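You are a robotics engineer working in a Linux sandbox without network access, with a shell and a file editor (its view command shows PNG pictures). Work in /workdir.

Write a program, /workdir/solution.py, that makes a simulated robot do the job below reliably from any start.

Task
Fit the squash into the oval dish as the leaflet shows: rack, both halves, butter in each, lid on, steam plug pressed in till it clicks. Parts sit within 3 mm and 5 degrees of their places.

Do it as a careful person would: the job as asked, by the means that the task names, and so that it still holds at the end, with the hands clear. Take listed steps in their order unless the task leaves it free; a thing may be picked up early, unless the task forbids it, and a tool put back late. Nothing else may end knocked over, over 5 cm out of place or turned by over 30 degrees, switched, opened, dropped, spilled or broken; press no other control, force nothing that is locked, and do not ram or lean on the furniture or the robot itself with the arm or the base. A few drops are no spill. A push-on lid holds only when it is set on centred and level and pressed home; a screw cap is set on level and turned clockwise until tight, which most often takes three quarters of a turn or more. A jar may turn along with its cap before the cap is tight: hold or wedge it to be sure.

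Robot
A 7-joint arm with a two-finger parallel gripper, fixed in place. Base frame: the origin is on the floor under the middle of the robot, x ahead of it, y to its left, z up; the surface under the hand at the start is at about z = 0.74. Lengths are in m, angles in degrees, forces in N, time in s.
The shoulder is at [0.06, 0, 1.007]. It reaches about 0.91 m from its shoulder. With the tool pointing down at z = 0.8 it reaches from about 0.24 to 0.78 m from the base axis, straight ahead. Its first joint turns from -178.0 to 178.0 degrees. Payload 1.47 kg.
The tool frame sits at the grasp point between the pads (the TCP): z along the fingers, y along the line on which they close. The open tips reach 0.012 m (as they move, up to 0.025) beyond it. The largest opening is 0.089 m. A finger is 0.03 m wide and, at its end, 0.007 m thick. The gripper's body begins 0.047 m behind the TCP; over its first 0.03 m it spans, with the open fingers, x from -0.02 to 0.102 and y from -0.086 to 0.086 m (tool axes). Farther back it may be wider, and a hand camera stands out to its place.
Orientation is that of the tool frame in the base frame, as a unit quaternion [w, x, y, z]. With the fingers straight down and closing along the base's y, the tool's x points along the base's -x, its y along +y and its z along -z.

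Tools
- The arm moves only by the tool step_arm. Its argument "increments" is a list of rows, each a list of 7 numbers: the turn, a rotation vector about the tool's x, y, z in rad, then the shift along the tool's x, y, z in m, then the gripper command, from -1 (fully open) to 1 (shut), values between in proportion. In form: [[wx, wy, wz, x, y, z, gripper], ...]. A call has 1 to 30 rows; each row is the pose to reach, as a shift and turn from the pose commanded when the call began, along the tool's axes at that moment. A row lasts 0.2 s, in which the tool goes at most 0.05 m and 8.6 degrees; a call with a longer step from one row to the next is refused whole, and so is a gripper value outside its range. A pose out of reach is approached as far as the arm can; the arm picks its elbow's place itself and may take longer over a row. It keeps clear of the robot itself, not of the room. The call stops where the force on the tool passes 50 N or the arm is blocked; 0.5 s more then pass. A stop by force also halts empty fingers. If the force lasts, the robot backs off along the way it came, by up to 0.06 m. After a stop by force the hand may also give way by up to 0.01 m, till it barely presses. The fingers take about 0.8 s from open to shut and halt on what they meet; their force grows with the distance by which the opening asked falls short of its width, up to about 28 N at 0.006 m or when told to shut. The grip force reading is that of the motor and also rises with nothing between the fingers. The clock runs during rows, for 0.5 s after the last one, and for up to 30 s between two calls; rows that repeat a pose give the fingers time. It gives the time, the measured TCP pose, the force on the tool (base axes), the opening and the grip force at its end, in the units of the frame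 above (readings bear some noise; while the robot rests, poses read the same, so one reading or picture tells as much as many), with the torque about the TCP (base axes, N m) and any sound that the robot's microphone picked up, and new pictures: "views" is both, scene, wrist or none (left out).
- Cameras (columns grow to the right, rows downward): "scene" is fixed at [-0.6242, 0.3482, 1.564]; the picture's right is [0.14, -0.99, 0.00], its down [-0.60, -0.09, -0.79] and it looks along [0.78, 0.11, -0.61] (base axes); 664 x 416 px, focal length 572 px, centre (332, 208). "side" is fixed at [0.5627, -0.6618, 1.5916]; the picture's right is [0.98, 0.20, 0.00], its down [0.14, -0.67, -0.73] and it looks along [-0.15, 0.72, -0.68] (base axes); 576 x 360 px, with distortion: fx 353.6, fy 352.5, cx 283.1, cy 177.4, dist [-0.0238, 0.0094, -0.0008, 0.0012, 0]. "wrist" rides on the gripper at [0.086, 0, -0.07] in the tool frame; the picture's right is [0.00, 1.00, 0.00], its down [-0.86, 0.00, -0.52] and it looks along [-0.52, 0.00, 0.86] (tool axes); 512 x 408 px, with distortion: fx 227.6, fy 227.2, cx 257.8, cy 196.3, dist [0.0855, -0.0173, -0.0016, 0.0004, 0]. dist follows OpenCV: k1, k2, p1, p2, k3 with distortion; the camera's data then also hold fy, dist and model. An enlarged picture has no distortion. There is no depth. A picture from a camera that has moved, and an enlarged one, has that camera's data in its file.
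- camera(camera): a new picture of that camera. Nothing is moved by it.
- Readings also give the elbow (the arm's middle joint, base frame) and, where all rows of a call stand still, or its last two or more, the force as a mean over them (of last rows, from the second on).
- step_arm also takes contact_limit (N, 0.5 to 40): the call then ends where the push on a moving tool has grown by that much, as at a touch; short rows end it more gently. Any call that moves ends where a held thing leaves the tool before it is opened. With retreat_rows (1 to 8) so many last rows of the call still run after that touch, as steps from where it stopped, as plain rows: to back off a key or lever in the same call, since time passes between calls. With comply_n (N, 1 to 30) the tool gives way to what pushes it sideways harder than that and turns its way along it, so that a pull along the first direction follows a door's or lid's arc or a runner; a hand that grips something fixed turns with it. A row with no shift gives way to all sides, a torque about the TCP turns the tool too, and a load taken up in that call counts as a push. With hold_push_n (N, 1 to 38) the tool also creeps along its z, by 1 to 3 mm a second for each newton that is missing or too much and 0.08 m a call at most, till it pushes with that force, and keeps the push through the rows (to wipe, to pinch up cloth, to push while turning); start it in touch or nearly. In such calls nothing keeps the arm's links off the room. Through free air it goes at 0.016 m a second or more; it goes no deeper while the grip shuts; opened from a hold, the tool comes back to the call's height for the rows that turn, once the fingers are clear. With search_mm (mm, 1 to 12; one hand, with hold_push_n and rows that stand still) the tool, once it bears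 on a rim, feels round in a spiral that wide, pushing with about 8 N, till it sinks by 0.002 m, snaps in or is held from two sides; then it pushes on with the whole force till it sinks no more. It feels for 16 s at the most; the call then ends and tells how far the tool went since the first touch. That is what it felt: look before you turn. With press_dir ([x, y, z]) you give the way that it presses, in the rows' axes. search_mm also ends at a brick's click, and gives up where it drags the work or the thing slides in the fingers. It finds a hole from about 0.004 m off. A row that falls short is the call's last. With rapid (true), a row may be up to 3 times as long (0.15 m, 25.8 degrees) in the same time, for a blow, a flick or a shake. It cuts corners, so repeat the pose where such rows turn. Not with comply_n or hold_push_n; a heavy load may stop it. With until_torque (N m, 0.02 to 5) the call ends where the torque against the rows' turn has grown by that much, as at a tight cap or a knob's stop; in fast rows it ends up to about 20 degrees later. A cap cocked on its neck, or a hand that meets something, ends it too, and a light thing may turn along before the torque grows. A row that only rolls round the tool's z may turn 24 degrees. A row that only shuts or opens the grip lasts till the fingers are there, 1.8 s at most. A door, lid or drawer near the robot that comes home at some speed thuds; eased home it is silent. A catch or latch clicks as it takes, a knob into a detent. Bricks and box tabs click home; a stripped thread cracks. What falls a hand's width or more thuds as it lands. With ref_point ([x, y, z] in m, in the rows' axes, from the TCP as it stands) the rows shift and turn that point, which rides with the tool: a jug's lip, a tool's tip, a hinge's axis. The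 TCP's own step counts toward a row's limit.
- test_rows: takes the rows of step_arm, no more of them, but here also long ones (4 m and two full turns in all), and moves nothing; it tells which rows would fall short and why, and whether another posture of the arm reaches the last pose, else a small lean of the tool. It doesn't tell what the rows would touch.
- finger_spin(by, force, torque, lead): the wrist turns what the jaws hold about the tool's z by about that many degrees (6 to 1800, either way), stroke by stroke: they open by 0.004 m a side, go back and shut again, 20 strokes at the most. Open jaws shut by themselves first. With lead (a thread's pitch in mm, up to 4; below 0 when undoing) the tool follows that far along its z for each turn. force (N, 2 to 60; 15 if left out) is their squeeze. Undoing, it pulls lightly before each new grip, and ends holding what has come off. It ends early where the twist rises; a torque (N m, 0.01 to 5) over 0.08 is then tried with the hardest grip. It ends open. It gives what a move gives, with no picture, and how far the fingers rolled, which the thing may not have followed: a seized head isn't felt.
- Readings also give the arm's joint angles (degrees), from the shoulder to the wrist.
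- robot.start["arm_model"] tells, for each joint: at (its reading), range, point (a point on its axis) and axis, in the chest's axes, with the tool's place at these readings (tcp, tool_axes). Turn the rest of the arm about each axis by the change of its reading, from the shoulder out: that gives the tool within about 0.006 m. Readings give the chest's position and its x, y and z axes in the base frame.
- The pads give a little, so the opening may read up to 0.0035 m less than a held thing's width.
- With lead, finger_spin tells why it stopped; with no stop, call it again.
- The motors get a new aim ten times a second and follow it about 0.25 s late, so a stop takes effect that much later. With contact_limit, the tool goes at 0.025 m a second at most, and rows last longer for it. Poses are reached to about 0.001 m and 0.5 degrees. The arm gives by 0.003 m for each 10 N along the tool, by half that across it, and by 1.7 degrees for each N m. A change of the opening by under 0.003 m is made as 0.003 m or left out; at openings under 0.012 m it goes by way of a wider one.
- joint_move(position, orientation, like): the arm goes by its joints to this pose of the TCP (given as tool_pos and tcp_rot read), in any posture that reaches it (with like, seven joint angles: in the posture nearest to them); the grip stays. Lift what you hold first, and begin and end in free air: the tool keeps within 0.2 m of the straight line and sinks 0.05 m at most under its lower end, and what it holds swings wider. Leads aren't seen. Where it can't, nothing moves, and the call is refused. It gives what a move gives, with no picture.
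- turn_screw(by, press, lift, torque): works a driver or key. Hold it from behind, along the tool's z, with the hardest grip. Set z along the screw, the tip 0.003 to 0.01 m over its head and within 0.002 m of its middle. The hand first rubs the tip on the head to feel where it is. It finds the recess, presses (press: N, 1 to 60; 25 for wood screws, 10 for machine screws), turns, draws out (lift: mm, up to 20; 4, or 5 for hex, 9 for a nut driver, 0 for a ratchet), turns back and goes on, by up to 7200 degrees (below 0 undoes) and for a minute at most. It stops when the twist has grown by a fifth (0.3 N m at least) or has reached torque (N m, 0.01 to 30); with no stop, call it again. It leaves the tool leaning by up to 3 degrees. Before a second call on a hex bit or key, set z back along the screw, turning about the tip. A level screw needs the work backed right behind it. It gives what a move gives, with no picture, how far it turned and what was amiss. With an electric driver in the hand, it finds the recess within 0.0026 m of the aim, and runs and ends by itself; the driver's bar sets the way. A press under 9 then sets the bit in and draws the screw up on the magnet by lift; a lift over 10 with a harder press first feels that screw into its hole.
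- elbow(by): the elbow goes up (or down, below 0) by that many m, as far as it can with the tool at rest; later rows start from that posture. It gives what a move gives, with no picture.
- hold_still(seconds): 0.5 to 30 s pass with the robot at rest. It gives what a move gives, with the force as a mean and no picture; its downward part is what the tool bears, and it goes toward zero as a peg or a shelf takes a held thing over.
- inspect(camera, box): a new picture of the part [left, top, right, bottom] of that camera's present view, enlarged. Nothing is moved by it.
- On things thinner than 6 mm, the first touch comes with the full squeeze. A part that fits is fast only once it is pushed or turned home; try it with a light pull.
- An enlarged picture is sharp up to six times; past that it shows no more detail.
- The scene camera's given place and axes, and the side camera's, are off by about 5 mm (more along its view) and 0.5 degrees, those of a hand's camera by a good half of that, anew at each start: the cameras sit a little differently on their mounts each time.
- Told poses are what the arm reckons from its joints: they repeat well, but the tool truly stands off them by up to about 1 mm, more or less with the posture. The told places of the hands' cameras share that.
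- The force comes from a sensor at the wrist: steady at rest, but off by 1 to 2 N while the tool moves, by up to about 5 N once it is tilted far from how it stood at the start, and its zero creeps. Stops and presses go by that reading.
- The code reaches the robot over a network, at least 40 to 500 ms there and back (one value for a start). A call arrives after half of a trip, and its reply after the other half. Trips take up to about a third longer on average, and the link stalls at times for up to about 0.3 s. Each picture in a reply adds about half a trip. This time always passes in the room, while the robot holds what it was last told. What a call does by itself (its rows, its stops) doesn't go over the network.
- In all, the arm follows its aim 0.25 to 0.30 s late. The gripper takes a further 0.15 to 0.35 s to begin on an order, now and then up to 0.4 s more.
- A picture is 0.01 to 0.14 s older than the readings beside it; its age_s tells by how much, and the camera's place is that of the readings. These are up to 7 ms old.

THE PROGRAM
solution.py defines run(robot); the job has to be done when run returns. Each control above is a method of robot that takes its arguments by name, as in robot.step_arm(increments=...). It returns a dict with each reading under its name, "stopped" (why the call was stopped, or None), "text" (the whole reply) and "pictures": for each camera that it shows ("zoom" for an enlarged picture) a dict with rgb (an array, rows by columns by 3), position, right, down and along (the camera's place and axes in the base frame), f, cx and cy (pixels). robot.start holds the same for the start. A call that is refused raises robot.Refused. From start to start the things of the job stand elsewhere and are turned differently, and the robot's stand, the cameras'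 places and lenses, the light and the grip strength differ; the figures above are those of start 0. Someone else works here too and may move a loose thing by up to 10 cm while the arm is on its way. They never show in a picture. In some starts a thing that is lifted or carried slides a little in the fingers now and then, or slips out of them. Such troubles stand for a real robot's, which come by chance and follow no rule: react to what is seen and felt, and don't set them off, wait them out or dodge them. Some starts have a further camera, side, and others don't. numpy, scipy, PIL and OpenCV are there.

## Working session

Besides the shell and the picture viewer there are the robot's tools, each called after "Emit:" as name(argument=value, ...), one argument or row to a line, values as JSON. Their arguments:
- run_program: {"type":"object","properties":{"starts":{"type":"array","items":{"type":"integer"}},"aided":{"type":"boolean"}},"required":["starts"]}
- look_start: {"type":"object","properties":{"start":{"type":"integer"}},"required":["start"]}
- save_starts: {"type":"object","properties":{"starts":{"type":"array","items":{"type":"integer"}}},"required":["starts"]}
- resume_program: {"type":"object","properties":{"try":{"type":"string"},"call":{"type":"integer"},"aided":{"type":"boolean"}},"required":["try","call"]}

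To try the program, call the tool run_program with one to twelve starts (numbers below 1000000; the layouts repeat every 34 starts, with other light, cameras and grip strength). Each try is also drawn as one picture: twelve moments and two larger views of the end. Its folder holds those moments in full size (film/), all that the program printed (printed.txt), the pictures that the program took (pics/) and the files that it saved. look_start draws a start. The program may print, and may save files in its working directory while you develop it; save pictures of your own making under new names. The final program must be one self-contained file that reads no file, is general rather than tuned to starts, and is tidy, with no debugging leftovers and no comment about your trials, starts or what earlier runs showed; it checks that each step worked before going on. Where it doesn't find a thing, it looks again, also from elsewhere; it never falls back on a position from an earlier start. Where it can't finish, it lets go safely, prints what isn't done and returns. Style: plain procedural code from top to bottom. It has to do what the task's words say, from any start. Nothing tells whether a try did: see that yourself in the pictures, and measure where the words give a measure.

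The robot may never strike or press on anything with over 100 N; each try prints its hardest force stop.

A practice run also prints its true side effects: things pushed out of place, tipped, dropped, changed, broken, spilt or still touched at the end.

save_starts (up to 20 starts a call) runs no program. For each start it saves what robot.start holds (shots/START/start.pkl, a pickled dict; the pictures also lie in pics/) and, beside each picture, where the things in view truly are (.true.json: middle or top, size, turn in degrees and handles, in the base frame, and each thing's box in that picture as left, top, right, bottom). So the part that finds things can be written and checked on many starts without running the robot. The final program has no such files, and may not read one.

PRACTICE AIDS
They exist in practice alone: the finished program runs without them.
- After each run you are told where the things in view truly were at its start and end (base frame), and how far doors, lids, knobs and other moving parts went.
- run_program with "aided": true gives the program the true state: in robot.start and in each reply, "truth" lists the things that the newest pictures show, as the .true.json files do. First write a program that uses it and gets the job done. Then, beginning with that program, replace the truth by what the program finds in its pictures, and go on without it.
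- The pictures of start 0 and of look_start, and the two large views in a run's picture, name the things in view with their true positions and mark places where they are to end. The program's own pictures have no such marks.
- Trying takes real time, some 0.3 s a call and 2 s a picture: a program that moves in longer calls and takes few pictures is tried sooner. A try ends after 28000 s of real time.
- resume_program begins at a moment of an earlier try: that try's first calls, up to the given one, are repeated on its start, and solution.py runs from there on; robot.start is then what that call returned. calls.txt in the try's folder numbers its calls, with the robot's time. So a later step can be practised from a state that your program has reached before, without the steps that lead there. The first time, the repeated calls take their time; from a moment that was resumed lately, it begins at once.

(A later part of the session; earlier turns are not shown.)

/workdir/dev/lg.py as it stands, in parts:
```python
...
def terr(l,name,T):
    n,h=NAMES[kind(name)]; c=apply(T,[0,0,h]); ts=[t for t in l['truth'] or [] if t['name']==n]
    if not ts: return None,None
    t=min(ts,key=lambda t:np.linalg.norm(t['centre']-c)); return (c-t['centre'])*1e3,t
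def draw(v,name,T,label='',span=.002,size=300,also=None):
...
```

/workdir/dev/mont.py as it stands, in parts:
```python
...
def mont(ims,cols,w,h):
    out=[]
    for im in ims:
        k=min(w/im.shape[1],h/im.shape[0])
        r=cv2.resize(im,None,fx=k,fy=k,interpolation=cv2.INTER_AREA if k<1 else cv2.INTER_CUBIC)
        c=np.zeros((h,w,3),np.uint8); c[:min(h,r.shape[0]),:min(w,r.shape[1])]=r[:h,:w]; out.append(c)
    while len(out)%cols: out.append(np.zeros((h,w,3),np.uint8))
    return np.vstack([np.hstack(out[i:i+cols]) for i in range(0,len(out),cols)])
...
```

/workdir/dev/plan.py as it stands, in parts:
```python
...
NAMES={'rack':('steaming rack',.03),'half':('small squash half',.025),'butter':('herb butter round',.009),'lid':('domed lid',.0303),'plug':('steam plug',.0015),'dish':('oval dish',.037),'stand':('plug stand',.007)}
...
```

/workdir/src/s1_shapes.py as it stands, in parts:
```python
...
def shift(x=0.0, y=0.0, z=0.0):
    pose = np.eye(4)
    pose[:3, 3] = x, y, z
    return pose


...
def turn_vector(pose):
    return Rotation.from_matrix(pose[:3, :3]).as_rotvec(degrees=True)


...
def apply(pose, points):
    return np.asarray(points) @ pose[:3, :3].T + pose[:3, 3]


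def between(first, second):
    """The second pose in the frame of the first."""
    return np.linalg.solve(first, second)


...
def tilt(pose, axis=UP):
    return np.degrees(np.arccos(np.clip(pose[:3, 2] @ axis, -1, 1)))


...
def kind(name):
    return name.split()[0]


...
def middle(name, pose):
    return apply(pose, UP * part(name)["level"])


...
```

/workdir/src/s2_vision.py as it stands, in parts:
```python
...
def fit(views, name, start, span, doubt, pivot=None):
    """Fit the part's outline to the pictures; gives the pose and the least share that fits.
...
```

View /tmp/m1.png

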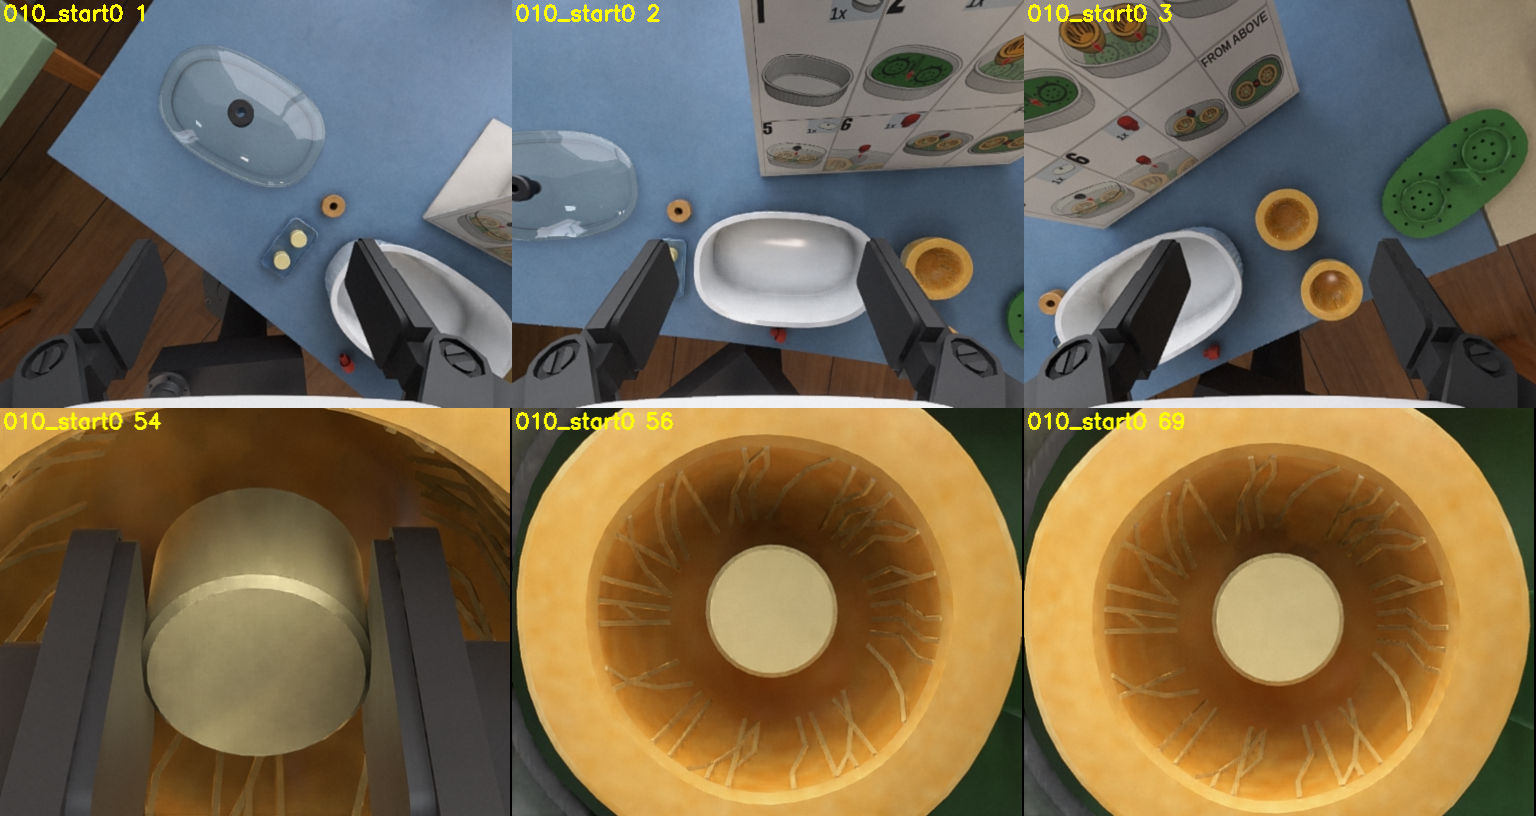

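```bash
cd /workdir && export OMP_NUM_THREADS=1 && cat > dev/held.py <<'EOF'
from dev.lg import *
for r in sys.argv[1:]:
    L=LOG(r); prev=None; o=''
    print('==',r)
    for i,l in enumerate(L['pics'],1):
        if l['held']:
            n=NAMES[kind(l['held'])][0]
            def s(l):
                ts=[t for t in l['truth'] or [] if t['name']==n]
                if not ts: return '-'
                t=min(ts,key=lambda t:np.linalg.norm(t['centre']-l['T'][:3,3]))
                return '%s t%d'%(np.round(apply(np.linalg.inv(l['T']),t['centre'])*1e3).astype(int),t['tilt'])
            if prev!=l['held']: o+='\n%d %s: %s'%(i,l['held'],s(L['pics'][i-2]))
            o+=' | '+s(l)
        prev=l['held']
    print(o)
EOF
python3 -m dev.held 008_start4 009_start5 010_start0 010_start4 010_start5 010_start11 | tr -s ' '
```

```text
== 008_start4

15 rack: [ 0 0 24] t0 | [-1 0 24] t0 | [-1 0 25] t0 | [-1 0 25] t0 | [-1 0 24] t0
25 half 1: [ 0 37 41] t0 | [ 0 36 41] t0 | [ 0 36 41] t0 | [ 0 36 41] t0 | [-1 37 41] t0
35 half 2: [ 0 -36 41] t0 | [ 0 -36 41] t1 | [ -1 -36 41] t1 | [ -1 -36 41] t1 | [ 0 -36 41] t1
45 butter 1: [-1 0 27] t0 | [-1 -1 27] t0 | [-2 0 26] t0 | [-2 0 26] t0 | [-2 -1 26] t1
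55 butter 2: [ 0 0 25] t0 | [-1 0 25] t0 | [-1 0 26] t1 | [-1 0 26] t1 | [ 0 0 26] t1
== 009_start5

== 010_start0

13 rack: [-1 1 24] t0 | [-1 0 24] t0 | [ 0 0 24] t0 | [ 0 0 24] t0 | [-1 0 24] t1
23 half 1: [ 0 -35 41] t0 | [ 0 -36 41] t0
31 half 1: [ -1 -36 40] t1 | [ -1 -36 43] t2 | [ 0 -35 43] t3 | [ 0 -35 43] t3 | [ 1 -35 43] t2
41 half 2: [-1 37 42] t0 | [ 0 37 41] t1 | [ 0 37 42] t1 | [ 0 37 42] t1 | [ 0 37 41] t1
51 butter 1: [-1 1 26] t0 | [ 0 0 26] t0 | [ 0 0 26] t0 | [ 0 0 26] t0 | [-1 0 25] t0
61 butter 2: [ 0 0 27] t0 | [ 0 0 27] t0 | [ 0 0 27] t0 | [ 0 0 27] t0 | [ 0 0 27] t0
== 010_start4

13 rack: [ 0 0 25] t0 | [ 1 0 25] t0 | [ 0 0 25] t0 | [ 0 0 25] t0 | [ 1 0 24] t0
23 half 1: [ 0 36 41] t0 | [-1 36 42] t1 | [-1 36 41] t0 | [-1 36 41] t0 | [-1 36 41] t0
33 half 2: [ -1 -35 41] t0 | [ 0 -36 42] t2 | [ 0 -36 41] t1 | [ -1 -35 41] t1 | [ 0 -35 42] t1
43 butter 1: [-1 0 27] t0 | [-1 -1 26] t0 | [ 0 0 27] t0 | [-1 -1 27] t0 | [-1 0 27] t0
53 butter 2: [ 0 0 26] t0 | [ 0 0 26] t0 | [-1 0 26] t0 | [-1 0 26] t0 | [ 0 0 26] t0
68 lid: [ 0 0 38] t0 | [ 0 -1 38] t0 | [ 0 0 38] t3 | [ 0 0 38] t3 | [ 0 0 38] t3
77 plug: [-10 0 19] t90 | [-9 0 20] t90 | [-9 0 19] t0 | [-9 0 19] t0 | [-9 0 19] t1 | [-10 -1 19] t0 | [-9 0 19] t90 | [-9 0 19] t90
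88 plug: [-10 0 20] t90 | [-10 0 20] t90 | [-9 -1 20] t0 | [-9 -1 20] t0 | [-9 -1 20] t0 | [-10 0 20] t90 | [-10 0 20] t90
98 plug: [-10 0 20] t90 | [-10 0 20] t90 | [-9 -1 20] t0 | [-9 -1 20] t0 | [-9 0 20] t0 | [-10 0 20] t0 | [-10 0 20] t90 | [-10 0 20] t90
109 plug: [-10 0 20] t90 | [-10 0 21] t90 | [-9 0 21] t0 | [-9 0 21] t0 | [-9 0 20] t0 | [-10 0 20] t0 | [-9 0 21] t90 | [-10 0 20] t90
120 plug: [-10 0 19] t90 | [-9 0 19] t90 | [-9 0 19] t0 | [-9 0 20] t0 | [-10 0 20] t0 | [-10 0 20] t0 | [-10 0 20] t90 | [-9 0 19] t90
131 plug: [-9 0 20] t90 | [-9 0 20] t90 | [-9 0 20] t0 | [-9 0 20] t0 | [-9 0 20] t0 | [-9 0 20] t90 | [-10 0 20] t90
141 plug: [-9 0 20] t90 | [-10 0 20] t90 | [-9 1 21] t0 | [-9 1 21] t0 | [-9 1 21] t0 | [-9 0 20] t90 | [-9 0 19] t90
151 plug: [-9 0 20] t90 | [-8 0 21] t90 | [-9 0 20] t0 | [-9 0 20] t0 | [-9 -1 21] t1
== 010_start5

13 rack: [-7 2 25] t0 | [-7 2 25] t1 | [-5 2 24] t1 | [-5 2 25] t1 | [-7 2 24] t1
28 half 1: [ 0 -34 41] t0 | [ 1 -33 44] t4 | [ 2 -34 43] t3 | [ 2 -33 43] t3 | [ 1 -34 43] t3
37 half 1: [ 0 37 40] t0 | [ 0 36 44] t5 | [ 0 36 45] t4 | [ 0 36 45] t4 | [ 0 35 44] t4
47 half 2: [ 0 -34 42] t0 | [ 1 -33 43] t3 | [ 0 -33 43] t3 | [ 0 -33 43] t3 | [ 0 -33 43] t3
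56 half 2: [ 1 38 40] t0 | [ 2 36 43] t5 | [ 1 36 44] t4 | [ 1 36 44] t4 | [ 1 36 43] t3
65 half 2: [ 0 -34 41] t0 | [ 0 -33 43] t3 | [ -1 -34 43] t2 | [ -1 -34 43] t2 | [ 0 -33 43] t2
75 butter 1: [ 1 1 26] t0 | [ 1 1 26] t0 | [ 0 1 26] t0 | [ 0 1 26] t0 | [ 0 1 26] t0
85 butter 2: [-1 1 26] t0 | [ 0 1 26] t0 | [-1 1 26] t0 | [-1 1 26] t0 | [-2 0 26] t0
== 010_start11

13 rack: [-14 0 20] t2 | [-13 0 19] t2 | [-12 0 19] t1 | [-12 0 19] t1 | [-12 0 18] t1
22 rack: [-1 1 23] t0 | [-1 0 23] t0 | [-2 0 23] t0 | [-2 0 23] t0 | [-1 0 23] t0
37 half 1: [ 1 -37 40] t1 | [ 0 -36 42] t3 | [ 0 -35 45] t5 | [ 0 -35 45] t5 | [ 0 -34 45] t4
46 half 1: [ 0 -37 40] t0 | [ 0 -36 42] t3 | [ 0 -37 42] t1 | [ 0 -37 42] t1 | [ -1 -36 42] t2
```

```bash
cd /workdir && grep -v '^$' runs/010_start5/printed.txt | grep -vE 'measure take|fit_part|move_part|target_stayed  ->' | cut -c1-165 | sed -n '14,110p' | tr -s ' '
```

```text
 15.2 measure notice plug pics [2] share 1.00 [475.7 476.9 751. ] tilt 90.0 ERR [-2.3 -0.1 -0. ] ttilt 90
 15.2 measure notice stand pics [1] share 0.88 [415.2 536.3 747. ] tilt 0.0
 15.2 survey ['dish', 'rack', 'half 1', 'half 2', 'leaflet', 'butter 1', 'butter 2', 'lid', 'plug', 'stand'] -> True
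 24.4 measure notice rack pics [4] share 0.99 [852.7 77.9 773.7] tilt 0.4 ERR [-1.3 0.9 3.7] ttilt 0 dyaw -0.3
 29.1 measure notice rack pics [5] share 1.00 [851.6 79.8 772.1] tilt 0.1 ERR [-2.4 2.8 2.1] ttilt 0 dyaw -0.2
 33.9 measure notice rack pics [6] share 1.00 [852.5 80.4 773.4] tilt 0.4 ERR [-1.5 3.4 3.4] ttilt 0 dyaw -0.3
 38.0 measure notice rack pics [7] share 1.00 [851.8 79.2 772.8] tilt 0.6 ERR [-2.2 2.2 2.8] ttilt 0 dyaw -0.3
 38.0 fit_mount corr [-1. -3.8 2. ] [-2.3 3.9 -8.8] miss 0.17 holes [32, 29, 31, 32] [854.1 79.3 770. ] tilt 0.0 ERR [0.1 2.3 0. ] ttilt 0 dyaw 0.7
 38.0 calibrate -> True
 42.6 measure locate dish pics [8] share 1.00 [552.1 340.7 776.9] tilt 0.0 ERR [-0.9 0.7 -0.1] ttilt 0 dyaw 1.1
 47.0 measure locate rack pics [9] share 1.00 [853.6 79. 770.1] tilt 0.0 ERR [-0.4 2. 0.1] ttilt 0 dyaw 0.6
 47.0 in_place rack False off [ 301.5 -261.8 -5.8]
 47.0 plan_move rack take [850. 75.8 793.4] lean 30 roll 36 put [548.2 337.9 799.3] lean 30 roll 1 w 29
 57.6 fit take rack pics [12] share 0.88 [853.3 78.6 770.9] tilt 1.1 ERR [-0.7 0.6 0.9] ttilt 0 dyaw 1.3
 57.6 take rack True gap 0.032 grip 27.7 call 27 [4.1, 64.3, -4.1, 55.1, 34.6, 40.1, -61.5]
 60.2 check_hold True pic 13 gap 0.032 [852.3 78.5 862. ] tilt 0.9 ERR [-0.7 0.5 1. ] ttilt 1 dyaw 1.3 inhand [-21.7 0.4 50. ]
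 64.6 check_hold True pic 14 gap 0.032 [551.9 340.4 858.5] tilt 0.4 ERR [-2.1 0.4 -0.5] ttilt 1 dyaw 1.1 inhand [-21.7 0.4 50. ]
 64.6 fit target_stayed dish pics [15] share 1.00 [552.4 341.3 776.9] tilt 0.0 ERR [-0.6 1.3 -0.1] ttilt 0 dyaw 1.1
 69.0 check_hold True pic 16 gap 0.032 [552.2 341.5 788.1] tilt 0.1 ERR [-0.8 0.5 0.1] ttilt 1 dyaw 1.2 inhand [-21.7 0.4 50. ]
 73.4 call 35 STOP stopped in row 15: the force on the tool changed by as much as was asked; the commanded po heard None F [0.1, -0.8, 0.0] [0.5469, 0.3378, 0.
 73.4 set_down True off [ 0.5 -0.5 0.9] F [ 0.1 -0.8 0. ] [41.9, 26.9, -3.4, 125.3, 25.0, -2.6, -21.5]
 81.0 measure locate dish pics [17] share 1.00 [551.9 340.6 776.9] tilt 0.0 ERR [-1.1 0.6 -0.1] ttilt 0 dyaw 1.1
 82.8 measure locate rack pics [18] share 0.88 [553.2 341.3 776. ] tilt 0.0 ERR [-0.8 0.3 0. ] ttilt 0 dyaw 0.7
 82.8 in_place rack True off [1.2 0.7 0.1]
 85.8 measure locate half 1 pics [19] share 0.96 [608.1 124.1 765. ] tilt 0.0 ERR [0.1 1.1 0. ] ttilt 0
 85.8 in_place half 1 False off [ 6. -253.1 -17.9]
 85.8 plan_move half 1 take [608.1 81.1 798.7] lean 10 roll -8 put [602. 334.2 816.6] lean 10 roll -32 w 18
 91.0 take half 1 False gap 0.0397 grip 0.1 call 47 [35.6, 29.4, -34.5, 106.1, 32.9, 53.3, -16.2]
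 98.2 measure locate dish pics [21] share 1.00 [552.3 340.7 777. ] tilt 0.0 ERR [-0.7 0.7 -0. ] ttilt 0 dyaw 1.1
 101.2 measure locate half 1 pics [22] share 0.00 [608.1 124.1 765. ] tilt 0.0 ERR [-65.9 -2.9 0. ] ttilt 0
 101.2 measure notice half 1 pics [23] share 1.00 [673.9 129.1 765. ] tilt 0.0 ERR [-0.1 2.1 0. ] ttilt 0
 103.4 measure locate half 1 pics [24] share 0.96 [673.5 128.6 765. ] tilt 0.0 ERR [-0.5 1.6 0. ] ttilt 0
 103.4 in_place half 1 False off [ 71.1 -248.6 -18. ]
 103.4 plan_move half 1 take [673.5 85.6 798.7] lean 10 roll -8 put [602.4 334.3 816.6] lean 10 roll -32 w 18
 113.8 fit take half 1 pics [27] share 0.82 [673.6 128.4 765.1] tilt 0.2 ERR [-0.4 2.4 0.1] ttilt 0
 113.8 take half 1 True gap 0.0195 grip 27.6 call 63 [26.1, 42.9, -27.6, 88.8, 35.2, 56.1, -16.0]
 116.5 check_hold True pic 28 gap 0.0189 [672.6 129.8 848.6] tilt 0.6 ERR [-1.4 3.8 -2.4] ttilt 4 inhand [ -0.8 -31.8 71.2]
 121.1 check_hold True pic 29 gap 0.0189 [602.7 377.8 855.9] tilt 0.1 ERR [-2.3 2.8 -3.1] ttilt 3 inhand [ -0.8 -31.8 71.2]
 121.1 fit target_stayed dish pics [30] share 1.00 [552.5 340.6 777. ] tilt 0.0 ERR [-0.5 0.6 -0. ] ttilt 0 dyaw 0.6
 125.2 check_hold True pic 31 gap 0.0189 [602.5 376.8 795.1] tilt 0.1 ERR [-1.5 2.8 -2.9] ttilt 3 inhand [ -0.8 -31.8 71.2]
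 129.2 set_down True off [ 0. 0.1 -1. ] F [ 0.5 0. -0.2] [48.9, 40.6, -25.6, 89.0, 32.7, 52.2, 9.7]
 137.8 measure locate dish pics [32] share 1.00 [552. 340.5 776.9] tilt 0.0 ERR [-1. 0.5 -0.1] ttilt 0 dyaw 1.1
 139.6 measure locate half 1 pics [33] share 0.97 [604.1 374. 783. ] tilt 0.0 ERR [-0.9 1. 0. ] ttilt 0
 139.6 in_place half 1 False off [ 2. -3. 0.1]
 139.6 plan_move half 1 take [562.6 385.1 816.7] lean 10 roll 38 put [560.6 388.1 816.6] lean 10 roll 37 w 18
 150.1 fit take half 1 pics [36] share 0.79 [604.7 375.3 783. ] tilt 0.1 ERR [-0.3 1.3 -1. ] ttilt 0
 150.1 take half 1 True gap 0.0198 grip 27.6 call 86 [55.9, 38.8, -19.9, 92.1, 5.7, 45.2, -38.1]
 152.6 check_hold True pic 37 gap 0.0189 [604.1 375.7 848.3] tilt 1.6 ERR [ 0.1 1.7 -2.7] ttilt 5 inhand [ 2.1 30.2 71.5]
 155.4 check_hold True pic 38 gap 0.0189 [602.1 377.4 855.5] tilt 0.3 ERR [ 0.1 1.4 -2.5] ttilt 4 inhand [ 2.1 30.2 71.5]
 155.4 fit target_stayed dish pics [39] share 1.00 [551.8 341.8 776.9] tilt 0.0 ERR [-1.2 1.8 -0.1] ttilt 0 dyaw 1.8
 159.8 check_hold True pic 40 gap 0.0189 [602.8 376.9 795. ] tilt 0.3 ERR [ 0.8 1.9 -3. ] ttilt 4 inhand [ 2.1 30.2 71.5]
 163.6 set_down True off [-0.6 -0.2 -0.8] F [ 0.2 -0.4 -1.7] [57.6, 38.3, -21.0, 92.6, 4.3, 45.6, -36.4]
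 172.2 measure locate dish pics [41] share 1.00 [551.9 340.7 776.9] tilt 0.0 ERR [-1.1 0.7 -0.1] ttilt 0 dyaw 1.1
 174.1 measure locate half 1 pics [42] share 0.95 [599.9 376.4 783. ] tilt 0.0 ERR [-1.1 1.4 0. ] ttilt 0
 174.1 in_place half 1 True off [-2.1 -0.8 0.1]
 176.9 measure locate half 2 pics [43] share 0.97 [727.9 227.8 765. ] tilt 0.0 ERR [-0.1 1.8 0. ] ttilt 0
 176.9 in_place half 2 False off [226.1 -76.3 -17.9]
 176.9 plan_move half 2 take [727.9 184.9 798.7] lean 10 roll -15 put [543.3 293. 816.6] lean 10 roll 44 w 18
 187.2 fit take half 2 pics [46] share 0.74 [727.6 227.6 765. ] tilt 0.2 ERR [-0.4 1.6 0. ] ttilt 0
 187.2 take half 2 True gap 0.0192 grip 27.2 call 111 [26.6, 57.2, -25.0, 62.8, 34.5, 64.6, -2.9]
 189.8 check_hold True pic 47 gap 0.0182 [726.4 228.4 849.1] tilt 0.8 ERR [-1.6 3.4 -2.9] ttilt 3 inhand [ -0.4 -31.1 71.4]
 195.3 check_hold True pic 48 gap 0.0182 [502.9 305.2 855.1] tilt 0.1 ERR [-3.1 0.2 -2.9] ttilt 3 inhand [ -0.4 -31.1 71.4]
 195.3 fit target_stayed dish pics [49] share 0.77 [551.7 342.8 776.9] tilt 0.0 ERR [-1.3 2.8 -0.1] ttilt 0 dyaw 1.9
 199.4 check_hold True pic 50 gap 0.0182 [501.8 303.4 794.8] tilt 0.2 ERR [-3.2 0.4 -3.2] ttilt 3 inhand [ -0.4 -31.1 71.4]
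 203.3 set_down True off [-0.4 0.4 -0.9] F [ 0.1 0.2 -0.5] [41.9, 34.5, -15.9, 93.7, 17.5, 62.1, -56.7]
 212.0 measure locate dish pics [51] share 1.00 [551.9 340.7 776.9] tilt 0.0 ERR [-1.1 0.7 -0.1] ttilt 0 dyaw 1.1
 213.8 measure locate half 2 pics [52] share 0.95 [504.3 304.1 783. ] tilt 0.0 ERR [-0.7 0.1 0. ] ttilt 0
 213.8 in_place half 2 False off [2.5 0. 0.1]
 213.8 plan_move half 2 take [504.3 347.1 816.7] lean 10 roll -38 put [501.8 347. 816.6] lean 10 roll -38 w 18
 224.2 fit take half 2 pics [55] share 0.89 [505.3 304. 783. ] tilt 0.1 ERR [ 0.3 1. -1. ] ttilt 0
 224.2 take half 2 True gap 0.0195 grip 28.0 call 134 [57.6, 33.9, -20.2, 97.2, 4.1, 56.9, 37.6]
 226.6 check_hold True pic 56 gap 0.0189 [505.6 303.2 848.5] tilt 1.1 ERR [-0.4 -0.8 -3.5] ttilt 5 inhand [ 1.6 31.8 71.4]
 229.2 check_hold True pic 57 gap 0.0189 [501.7 303.6 854.8] tilt 0.9 ERR [-0.3 -0.4 -3.2] ttilt 4 inhand [ 0.2 31.4 71.8]
 229.2 fit target_stayed dish pics [58] share 0.70 [553.2 342.1 776.9] tilt 0.0 ERR [ 0.2 2.1 -0.1] ttilt 0 dyaw 0.3
 233.3 check_hold True pic 59 gap 0.0189 [501.4 303.8 794.8] tilt 0.9 ERR [ 0.4 -1.2 -3.2] ttilt 3 inhand [ 1.6 31.6 71.3]
 237.1 set_down True off [ 0. 0.6 -0.6] F [-0.3 0. -1.6] [58.3, 34.5, -20.9, 95.4, 4.5, 59.6, 37.5]
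 245.8 measure locate dish pics [60] share 1.00 [552.1 340.6 776.9] tilt 0.0 ERR [-0.9 0.6 -0.1] ttilt 0 dyaw 1.1
 247.6 measure locate half 2 pics [61] share 0.96 [501.5 307.5 783. ] tilt 0.0 ERR [-0.5 0.5 0. ] ttilt 0
 247.6 in_place half 2 False off [-0.5 3.4 0.1]
 247.6 plan_move half 2 take [543. 296.3 816.6] lean 10 roll 43 put [543.5 292.9 816.6] lean 10 roll 44 w 18
 258.4 fit take half 2 pics [64] share 0.83 [501.6 307.4 783.1] tilt 0.1 ERR [-1.4 1.4 0.1] ttilt 0
 258.4 take half 2 True gap 0.0189 grip 27.9 call 157 [44.6, 34.9, -18.8, 94.5, 19.6, 61.2, -57.4]
 260.6 check_hold True pic 65 gap 0.0179 [502.7 307.7 851.1] tilt 1.5 ERR [-1.3 1.7 -0.9] ttilt 3 inhand [ 1.5 -30.2 68.6]
 262.8 check_hold True pic 66 gap 0.0179 [502.4 304.7 855.1] tilt 0.2 ERR [-0.6 1.7 -0.9] ttilt 2 inhand [ 1.5 -30.2 68.6]
 262.8 fit target_stayed dish pics [67] share 0.73 [551.4 342.7 776.9] tilt 0.0 ERR [-1.6 2.7 -0.1] ttilt 0 dyaw 1.8
 266.9 check_hold True pic 68 gap 0.0179 [501.4 303.3 795.2] tilt 0.2 ERR [-1.6 1.3 -0.8] ttilt 2 inhand [ 1.5 -30.2 68.6]
 271.0 call 166 STOP stopped in row 15: the force on the tool changed by as much as was asked; the commanded po heard None F [0.4, 0.4, -0.4] [0.5435, 0.2931, 0
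 271.0 set_down True off [0.5 0.1 0.4] F [ 0.4 0.4 -0.4] [44.3, 35.8, -19.3, 92.5, 19.5, 63.8, -57.6]
 279.9 measure locate dish pics [69] share 1.00 [552. 340.5 776.9] tilt 0.0 ERR [-1. 0.5 -0.1] ttilt 0 dyaw 1.1
 281.8 measure locate half 2 pics [70] share 0.96 [503.6 302.5 783. ] tilt 0.0 ERR [-0.4 0.5 0. ] ttilt 0
 281.8 in_place half 2 True off [ 1.7 -1.5 0.1]
 284.8 measure locate butter 1 pics [71] share 1.00 [312.3 454.8 753. ] tilt 0.0 ERR [-0.7 0.8 -0. ] ttilt 0
 284.8 in_place butter 1 False off [-288.7 78.2 -33.9]
 284.8 plan_move butter 1 take [312.3 454.8 779.2] lean 0 roll -16 put [601. 376.6 813.2] lean 0 roll 10 w 27
 295.3 fit take butter 1 pics [74] share 0.97 [312.9 455.9 752.9] tilt 0.0 ERR [-0.1 1.9 -0.1] ttilt 0
 295.3 take butter 1 True gap 0.0269 grip 3.8 call 182 [74.2, 26.1, -13.6, 116.8, 9.5, 38.2, 9.8]
 298.0 check_hold True pic 75 gap 0.0269 [312.9 455.7 839. ] tilt 0.0 ERR [-0.1 1.7 0. ] ttilt 0 inhand [ 1.9 -0.5 35.1]
```

```bash
cd /workdir && export OMP_NUM_THREADS=1 && cat > /tmp/t1.py <<'EOF'
from dev.lg import *
import dev.sol as S
ims=[]
for r,i0,ids in (('010_start5',28,[28,29,31]),('010_start5',37,[37,38,40]),('010_start5',47,[47,48,50]),('010_start5',56,[56,57,59]),('010_start11',37,[37,38,40]),('010_start0',31,[31,32,34]),('010_start4',23,[23,24,26])):
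    l0=E(r,i0); n=l0['held']; inh=between(E(r,i0-1)['T'],l0['places'][n])
    for i in ids:
        l=E(r,i); v=V(r,i); ex=l['T']@inh; o='%s %d'%(r,i)
        for H,span in (([.002,.001,.002,1,3,2],.0025),([.001,.0005,.001,4,3,2],.0025),([.001,.0005,.001,4,3,2],.005)):
            P,s=fit([v],n,ex,span,H,l['T']@shift(z=.015)); e,t=terr(l,n,P)
            o+=' | %.2f %s tilt %.1f/%d'%(s,e,tilt(P),t['tilt'])
        print(o)
        if i!=ids[1]: ims.append(draw(v,n,P,'%s %d'%(r,i),size=380))
cv2.imwrite('/tmp/m1.png',mont(ims[:8],4,380,380))
EOF
python3 /tmp/t1.py 2>&1 | tr -s ' ' || true; PYTHONPATH=/workdir python3 /tmp/t1.py | tr -s ' '
```

```text
010_start5 28 | 0.46 [-0.7 2.5 1.9] tilt 1.2/4 | 0.50 [-0.9 2.3 1.4] tilt 1.9/4 | 0.90 [-0.2 1.6 0.5] tilt 3.1/4
010_start5 29 | 0.62 [-2.5 1.7 -0.7] tilt 2.2/3 | 0.86 [-1.2 0.8 -0.3] tilt 2.7/3 | 0.87 [-1.2 0.8 -0.3] tilt 2.7/3
010_start5 31 | 0.62 [-1.4 1.6 -0.4] tilt 2.3/3 | 0.87 [-0.1 0.8 -0.2] tilt 2.4/3 | 0.87 [-0.1 0.7 -0.2] tilt 2.3/3
010_start5 37 | 0.55 [1. 1.9 3.1] tilt 0.4/5 | 0.53 [0.8 2. 3. ] tilt 0.4/5 | 0.48 [0.4 2.5 2.5] tilt 1.9/5
010_start5 38 | 0.54 [0.7 1.6 2.7] tilt 1.5/4 | 0.53 [0.7 1.9 3. ] tilt 0.9/4 | 0.88 [-1. 2.7 0.7] tilt 3.0/4
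010_start5 40 | 0.57 [1.5 1.8 2.8] tilt 1.5/4 | 0.60 [1.4 2.2 3. ] tilt 1.4/4 | 0.53 [2.1 2.5 4.7] tilt 4.2/4
010_start5 47 | 0.71 [-2.1 2.3 -0. ] tilt 2.3/3 | 0.80 [-1.7 2. 0.1] tilt 1.9/3 | 0.87 [-0.7 1.5 -0.2] tilt 3.0/3
010_start5 48 | 0.90 [-1.4 1.2 -1.1] tilt 1.2/3 | 0.82 [-1.2 1.2 -0.4] tilt 2.4/3 | 0.82 [-1.2 1.2 -0.4] tilt 2.4/3
010_start5 50 | 0.63 [-2.3 0.5 0. ] tilt 3.1/3 | 0.63 [-2.2 0.5 0.2] tilt 3.1/3 | 0.84 [-1.2 1.6 -0.5] tilt 2.3/3
010_start5 56 | 0.54 [-1.4 -0.1 -0. ] tilt 2.8/5 | 0.78 [ 0.2 1.5 -0.3] tilt 4.1/5 | 0.80 [ 0.3 1.4 -0.4] tilt 4.0/5
010_start5 57 | 0.42 [1.2 0.4 2.8] tilt 0.8/4 | 0.46 [1.1 0.4 2.8] tilt 0.8/4 | 0.83 [1.1 1.9 0. ] tilt 3.2/4
010_start5 59 | 0.51 [ 1.3 -0.1 2. ] tilt 1.0/3 | 0.49 [ 1.3 -0.9 3.4] tilt 3.3/3 | 0.51 [ 1.7 -0.9 3.9] tilt 3.5/3
010_start11 37 | 0.92 [ 0.6 -0.9 -1.9] tilt 2.0/3 | 0.92 [ 0.6 -0.8 -1.8] tilt 2.3/3 | 0.91 [ 0.6 -0.8 -1.8] tilt 2.3/3
010_start11 38 | 0.46 [-0. 1.3 1.3] tilt 2.6/5 | 0.43 [0.1 2.4 1.9] tilt 1.5/5 | 0.94 [ 1.3 0.4 -1.3] tilt 4.2/5
010_start11 40 | 0.42 [-0.9 2.7 2.4] tilt 1.4/4 | 0.46 [0. 1.7 0.2] tilt 2.2/4 | 0.47 [-1.9 3.2 5.2] tilt 4.5/4
010_start0 31 | 0.91 [ 1.4 0.8 -0.3] tilt 1.6/2 | 0.99 [1.7 0.7 0.4] tilt 2.6/2 | 0.99 [1.6 0.7 0.4] tilt 2.6/2
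010_start0 32 | 0.48 [0.5 1.2 1.4] tilt 1.6/3 | 0.54 [1. 1.1 1.4] tilt 0.3/3 | 0.89 [ 0.8 0.3 -0.8] tilt 2.7/3
010_start0 34 | 0.59 [1.7 1.4 2.9] tilt 4.0/2 | 0.56 [1.6 1.5 2.9] tilt 4.1/2 | 0.52 [1.8 1.5 3.2] tilt 4.1/2
010_start4 23 | 0.99 [1. 0.3 0.7] tilt 1.6/1 | 0.99 [1. 0.3 0.8] tilt 1.7/1 | 0.99 [1. 0.3 0.8] tilt 1.7/1
010_start4 24 | 0.99 [ 0.6 1. -0.3] tilt 0.2/0 | 0.99 [ 0.6 1. -0.3] tilt 0.3/0 | 0.99 [ 0.6 1. -0.3] tilt 0.3/0
010_start4 26 | 1.00 [-0.1 0.1 -0.3] tilt 0.2/0 | 1.00 [-0.2 0.2 -0.2] tilt 0.3/0 | 1.00 [-0.2 0.2 -0.2] tilt 0.3/0Traceback (most recent call last):
  File "/tmp/t1.py", line 1, in <module>
    from dev.lg import *
  File "/workdir/dev/lg.py", line 2, in <module>
    from dev.plan import *
  File "/workdir/dev/plan.py", line 2, in <module>
    from dev.common import *
  File "/workdir/dev/common.py", line 1, in <module>
    import pickle, json, glob, os, numpy as np, cv2
ModuleNotFoundError: No module named 'cv2'
```

View /tmp/m1.png

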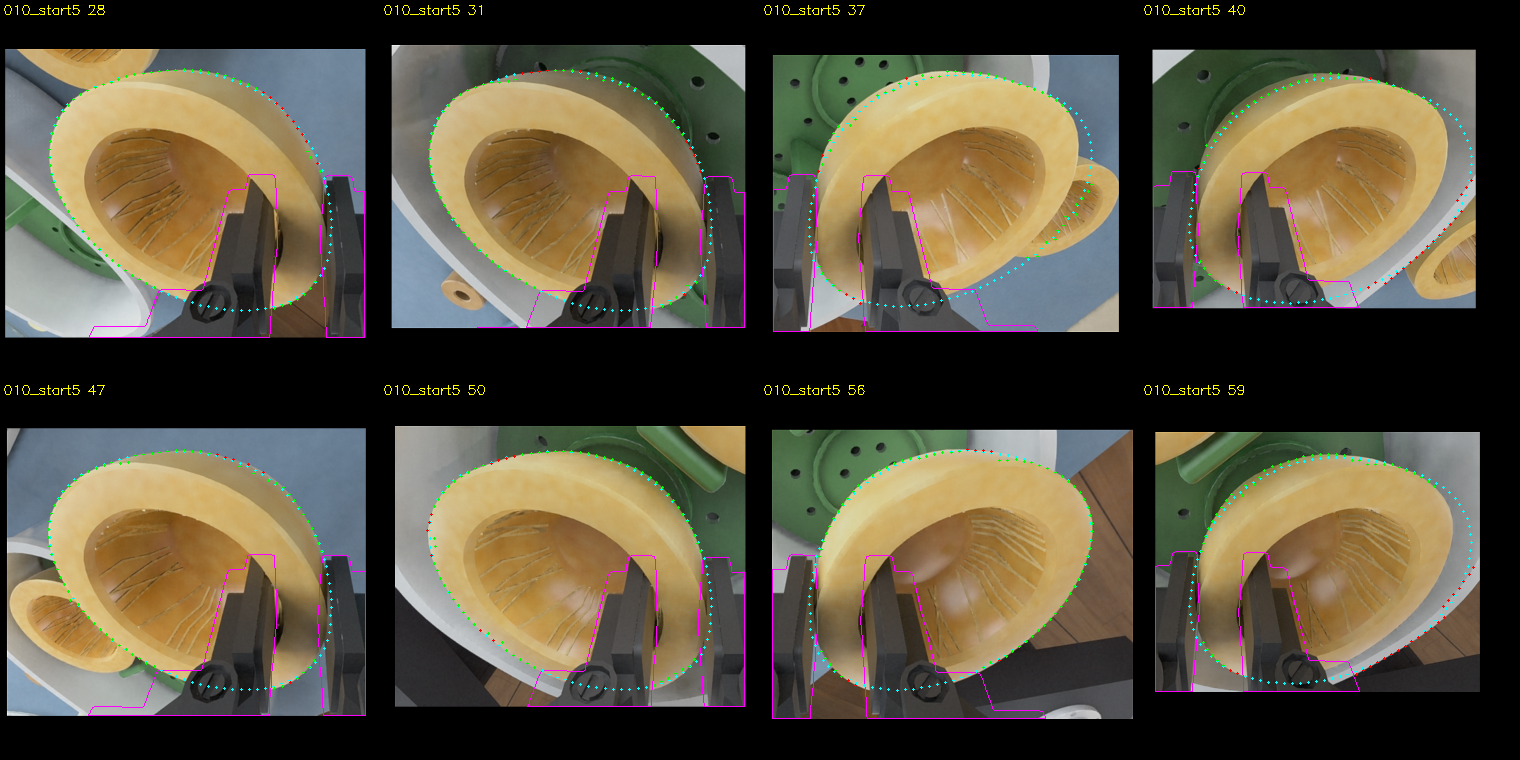

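```bash
cd /workdir && export OMP_NUM_THREADS=1 && cat > /tmp/t1.py <<'EOF'
import sys; sys.path.insert(0,'/workdir')
from dev.lg import *
ims=[]
for r,i0,ids in (('010_start4',68,[67,68,69,71]),('010_start0',51,[50,51,52,54]),('010_start4',77,[76,77,78,80])):
    l0=E(r,i0); n=l0['held']; inh=between(E(r,i0-1)['T'],l0['places'][n])
    for i in ids:
        l=E(r,i); v=V(r,i); ex=l['T']@inh; o='%s %d'%(r,i)
        for H,span in (([.0005,.0005,.0005,.2,.2,.2],.0015),([.0007,.0005,.002,.5,1,1],.0025),([.002,.001,.002,1,3,2],.0025)):
            t0=time.time();P,s=fit([v],n,ex,span,H,l['T']@shift(z=.015)); e,t=terr(l,n,P)
            d=between(l['T'],P)@np.linalg.inv(inh)
            o+=' | %.2f %s %s'%(s,1e3*(middle(n,between(l['T'],P))-middle(n,inh)),turn_vector(d))
        print(o,'%.2fs'%(time.time()-t0))
        ims.append(draw(v,n,ex,'%s %d'%(r,i),size=380))
cv2.imwrite('/tmp/m1.png',mont(ims,4,380,380))
EOF
python3 /tmp/t1.py 2>&1 | tr -s ' '
```

```text
010_start4 67 | 0.82 [-0.2 -0. 0.3] [ 0. -0. -0.] | 0.81 [-0.4 -0. 0.5] [ 0. -0.3 -0. ] | 0.97 [ 1.6 0.1 -1.5] [-0. 3.1 0. ] 0.01s
010_start4 68 | 0.94 [-0.2 0. 0.2] [ 0. -0. -0.] | 0.94 [-0.4 0. 0.4] [ 0. -0.3 -0. ] | 0.99 [ 1.7 0.1 -1.7] [-0. 3.1 0. ] 0.02s
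010_start4 69 | 1.00 [-0.6 -0.5 -0.2] [ 0. -0. -0.] | 1.00 [-0.6 -0.5 -0.1] [ 0. -0.4 -0. ] | 0.93 [ 1.4 -0.5 -2.2] [0. 3. 0.] 0.01s
010_start4 71 | 0.99 [-0.3 -0.3 -0. ] [ 0. -0. -0.] | 0.99 [-0.4 -0.3 0.1] [ 0. -0.4 -0. ] | 0.92 [ 1.3 -0.3 -1.7] [0. 2.6 0. ] 0.01s
010_start0 50 | 0.95 [-0.1 0. 0.1] [-0. -0. 0.] | 0.95 [-0.3 0. 0.3] [-0. -0.2 0. ] | 0.97 [-0.6 0. 0.8] [-0.1 -1.6 0. ] 0.01s
010_start0 51 | 0.98 [ 0. -0. 0.2] [ 0. 0. -0.] | 0.95 [-0.2 -0. 0.5] [ 0. -0.2 0. ] | 0.97 [-0.6 -0.1 0.9] [ 0. -1.6 0. ] 0.01s
010_start0 52 | 0.95 [ 0.1 -0.1 0.2] [ 0. -0. -0.] | 0.95 [-0. -0.2 0.4] [ 0. -0.2 -0. ] | 0.96 [-0.3 -0.3 0.7] [ 0.1 -1.5 0. ] 0.01s
010_start0 54 | 0.71 [-0.1 0.1 -0. ] [-0. -0. 0.] | 0.72 [-0.2 0.1 0.1] [-0. -0.2 0. ] | 0.72 [-0.5 0.2 0.4] [-0.1 -1.4 0. ] 0.01s
010_start4 76 | 0.90 [-0.2 -0. 0.2] [0. 0. 0.] | 0.90 [-0.4 -0.1 0.4] [0. 0.2 0.1] | 0.93 [-0.7 -0.1 0.7] [0.1 0.5 0.4] 0.01s
010_start4 77 | 0.87 [-0.2 -0.1 0.3] [0. 0. 0.] | 0.88 [-0.4 -0.1 0.6] [0. 0.2 0.1] | 0.90 [-0.7 -0.1 0.8] [0.1 0.4 0.4] 0.01s
010_start4 78 | 0.94 [-0.5 -0.2 -0.3] [ 0. -0. 0.] | 0.95 [-0.5 -0.2 -0.3] [0. 0. 0.1] | 0.94 [-0.9 -0.2 0. ] [-0. -0.1 -0. ] 0.01s
010_start4 80 | 0.97 [-0.6 -0.3 -0.3] [0. 0. 0.] | 0.98 [-0.6 -0.3 -0.3] [0. 0.3 0.1] | 0.98 [-1. -0.4 0. ] [0. 0.4 0. ] 0.01s
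```

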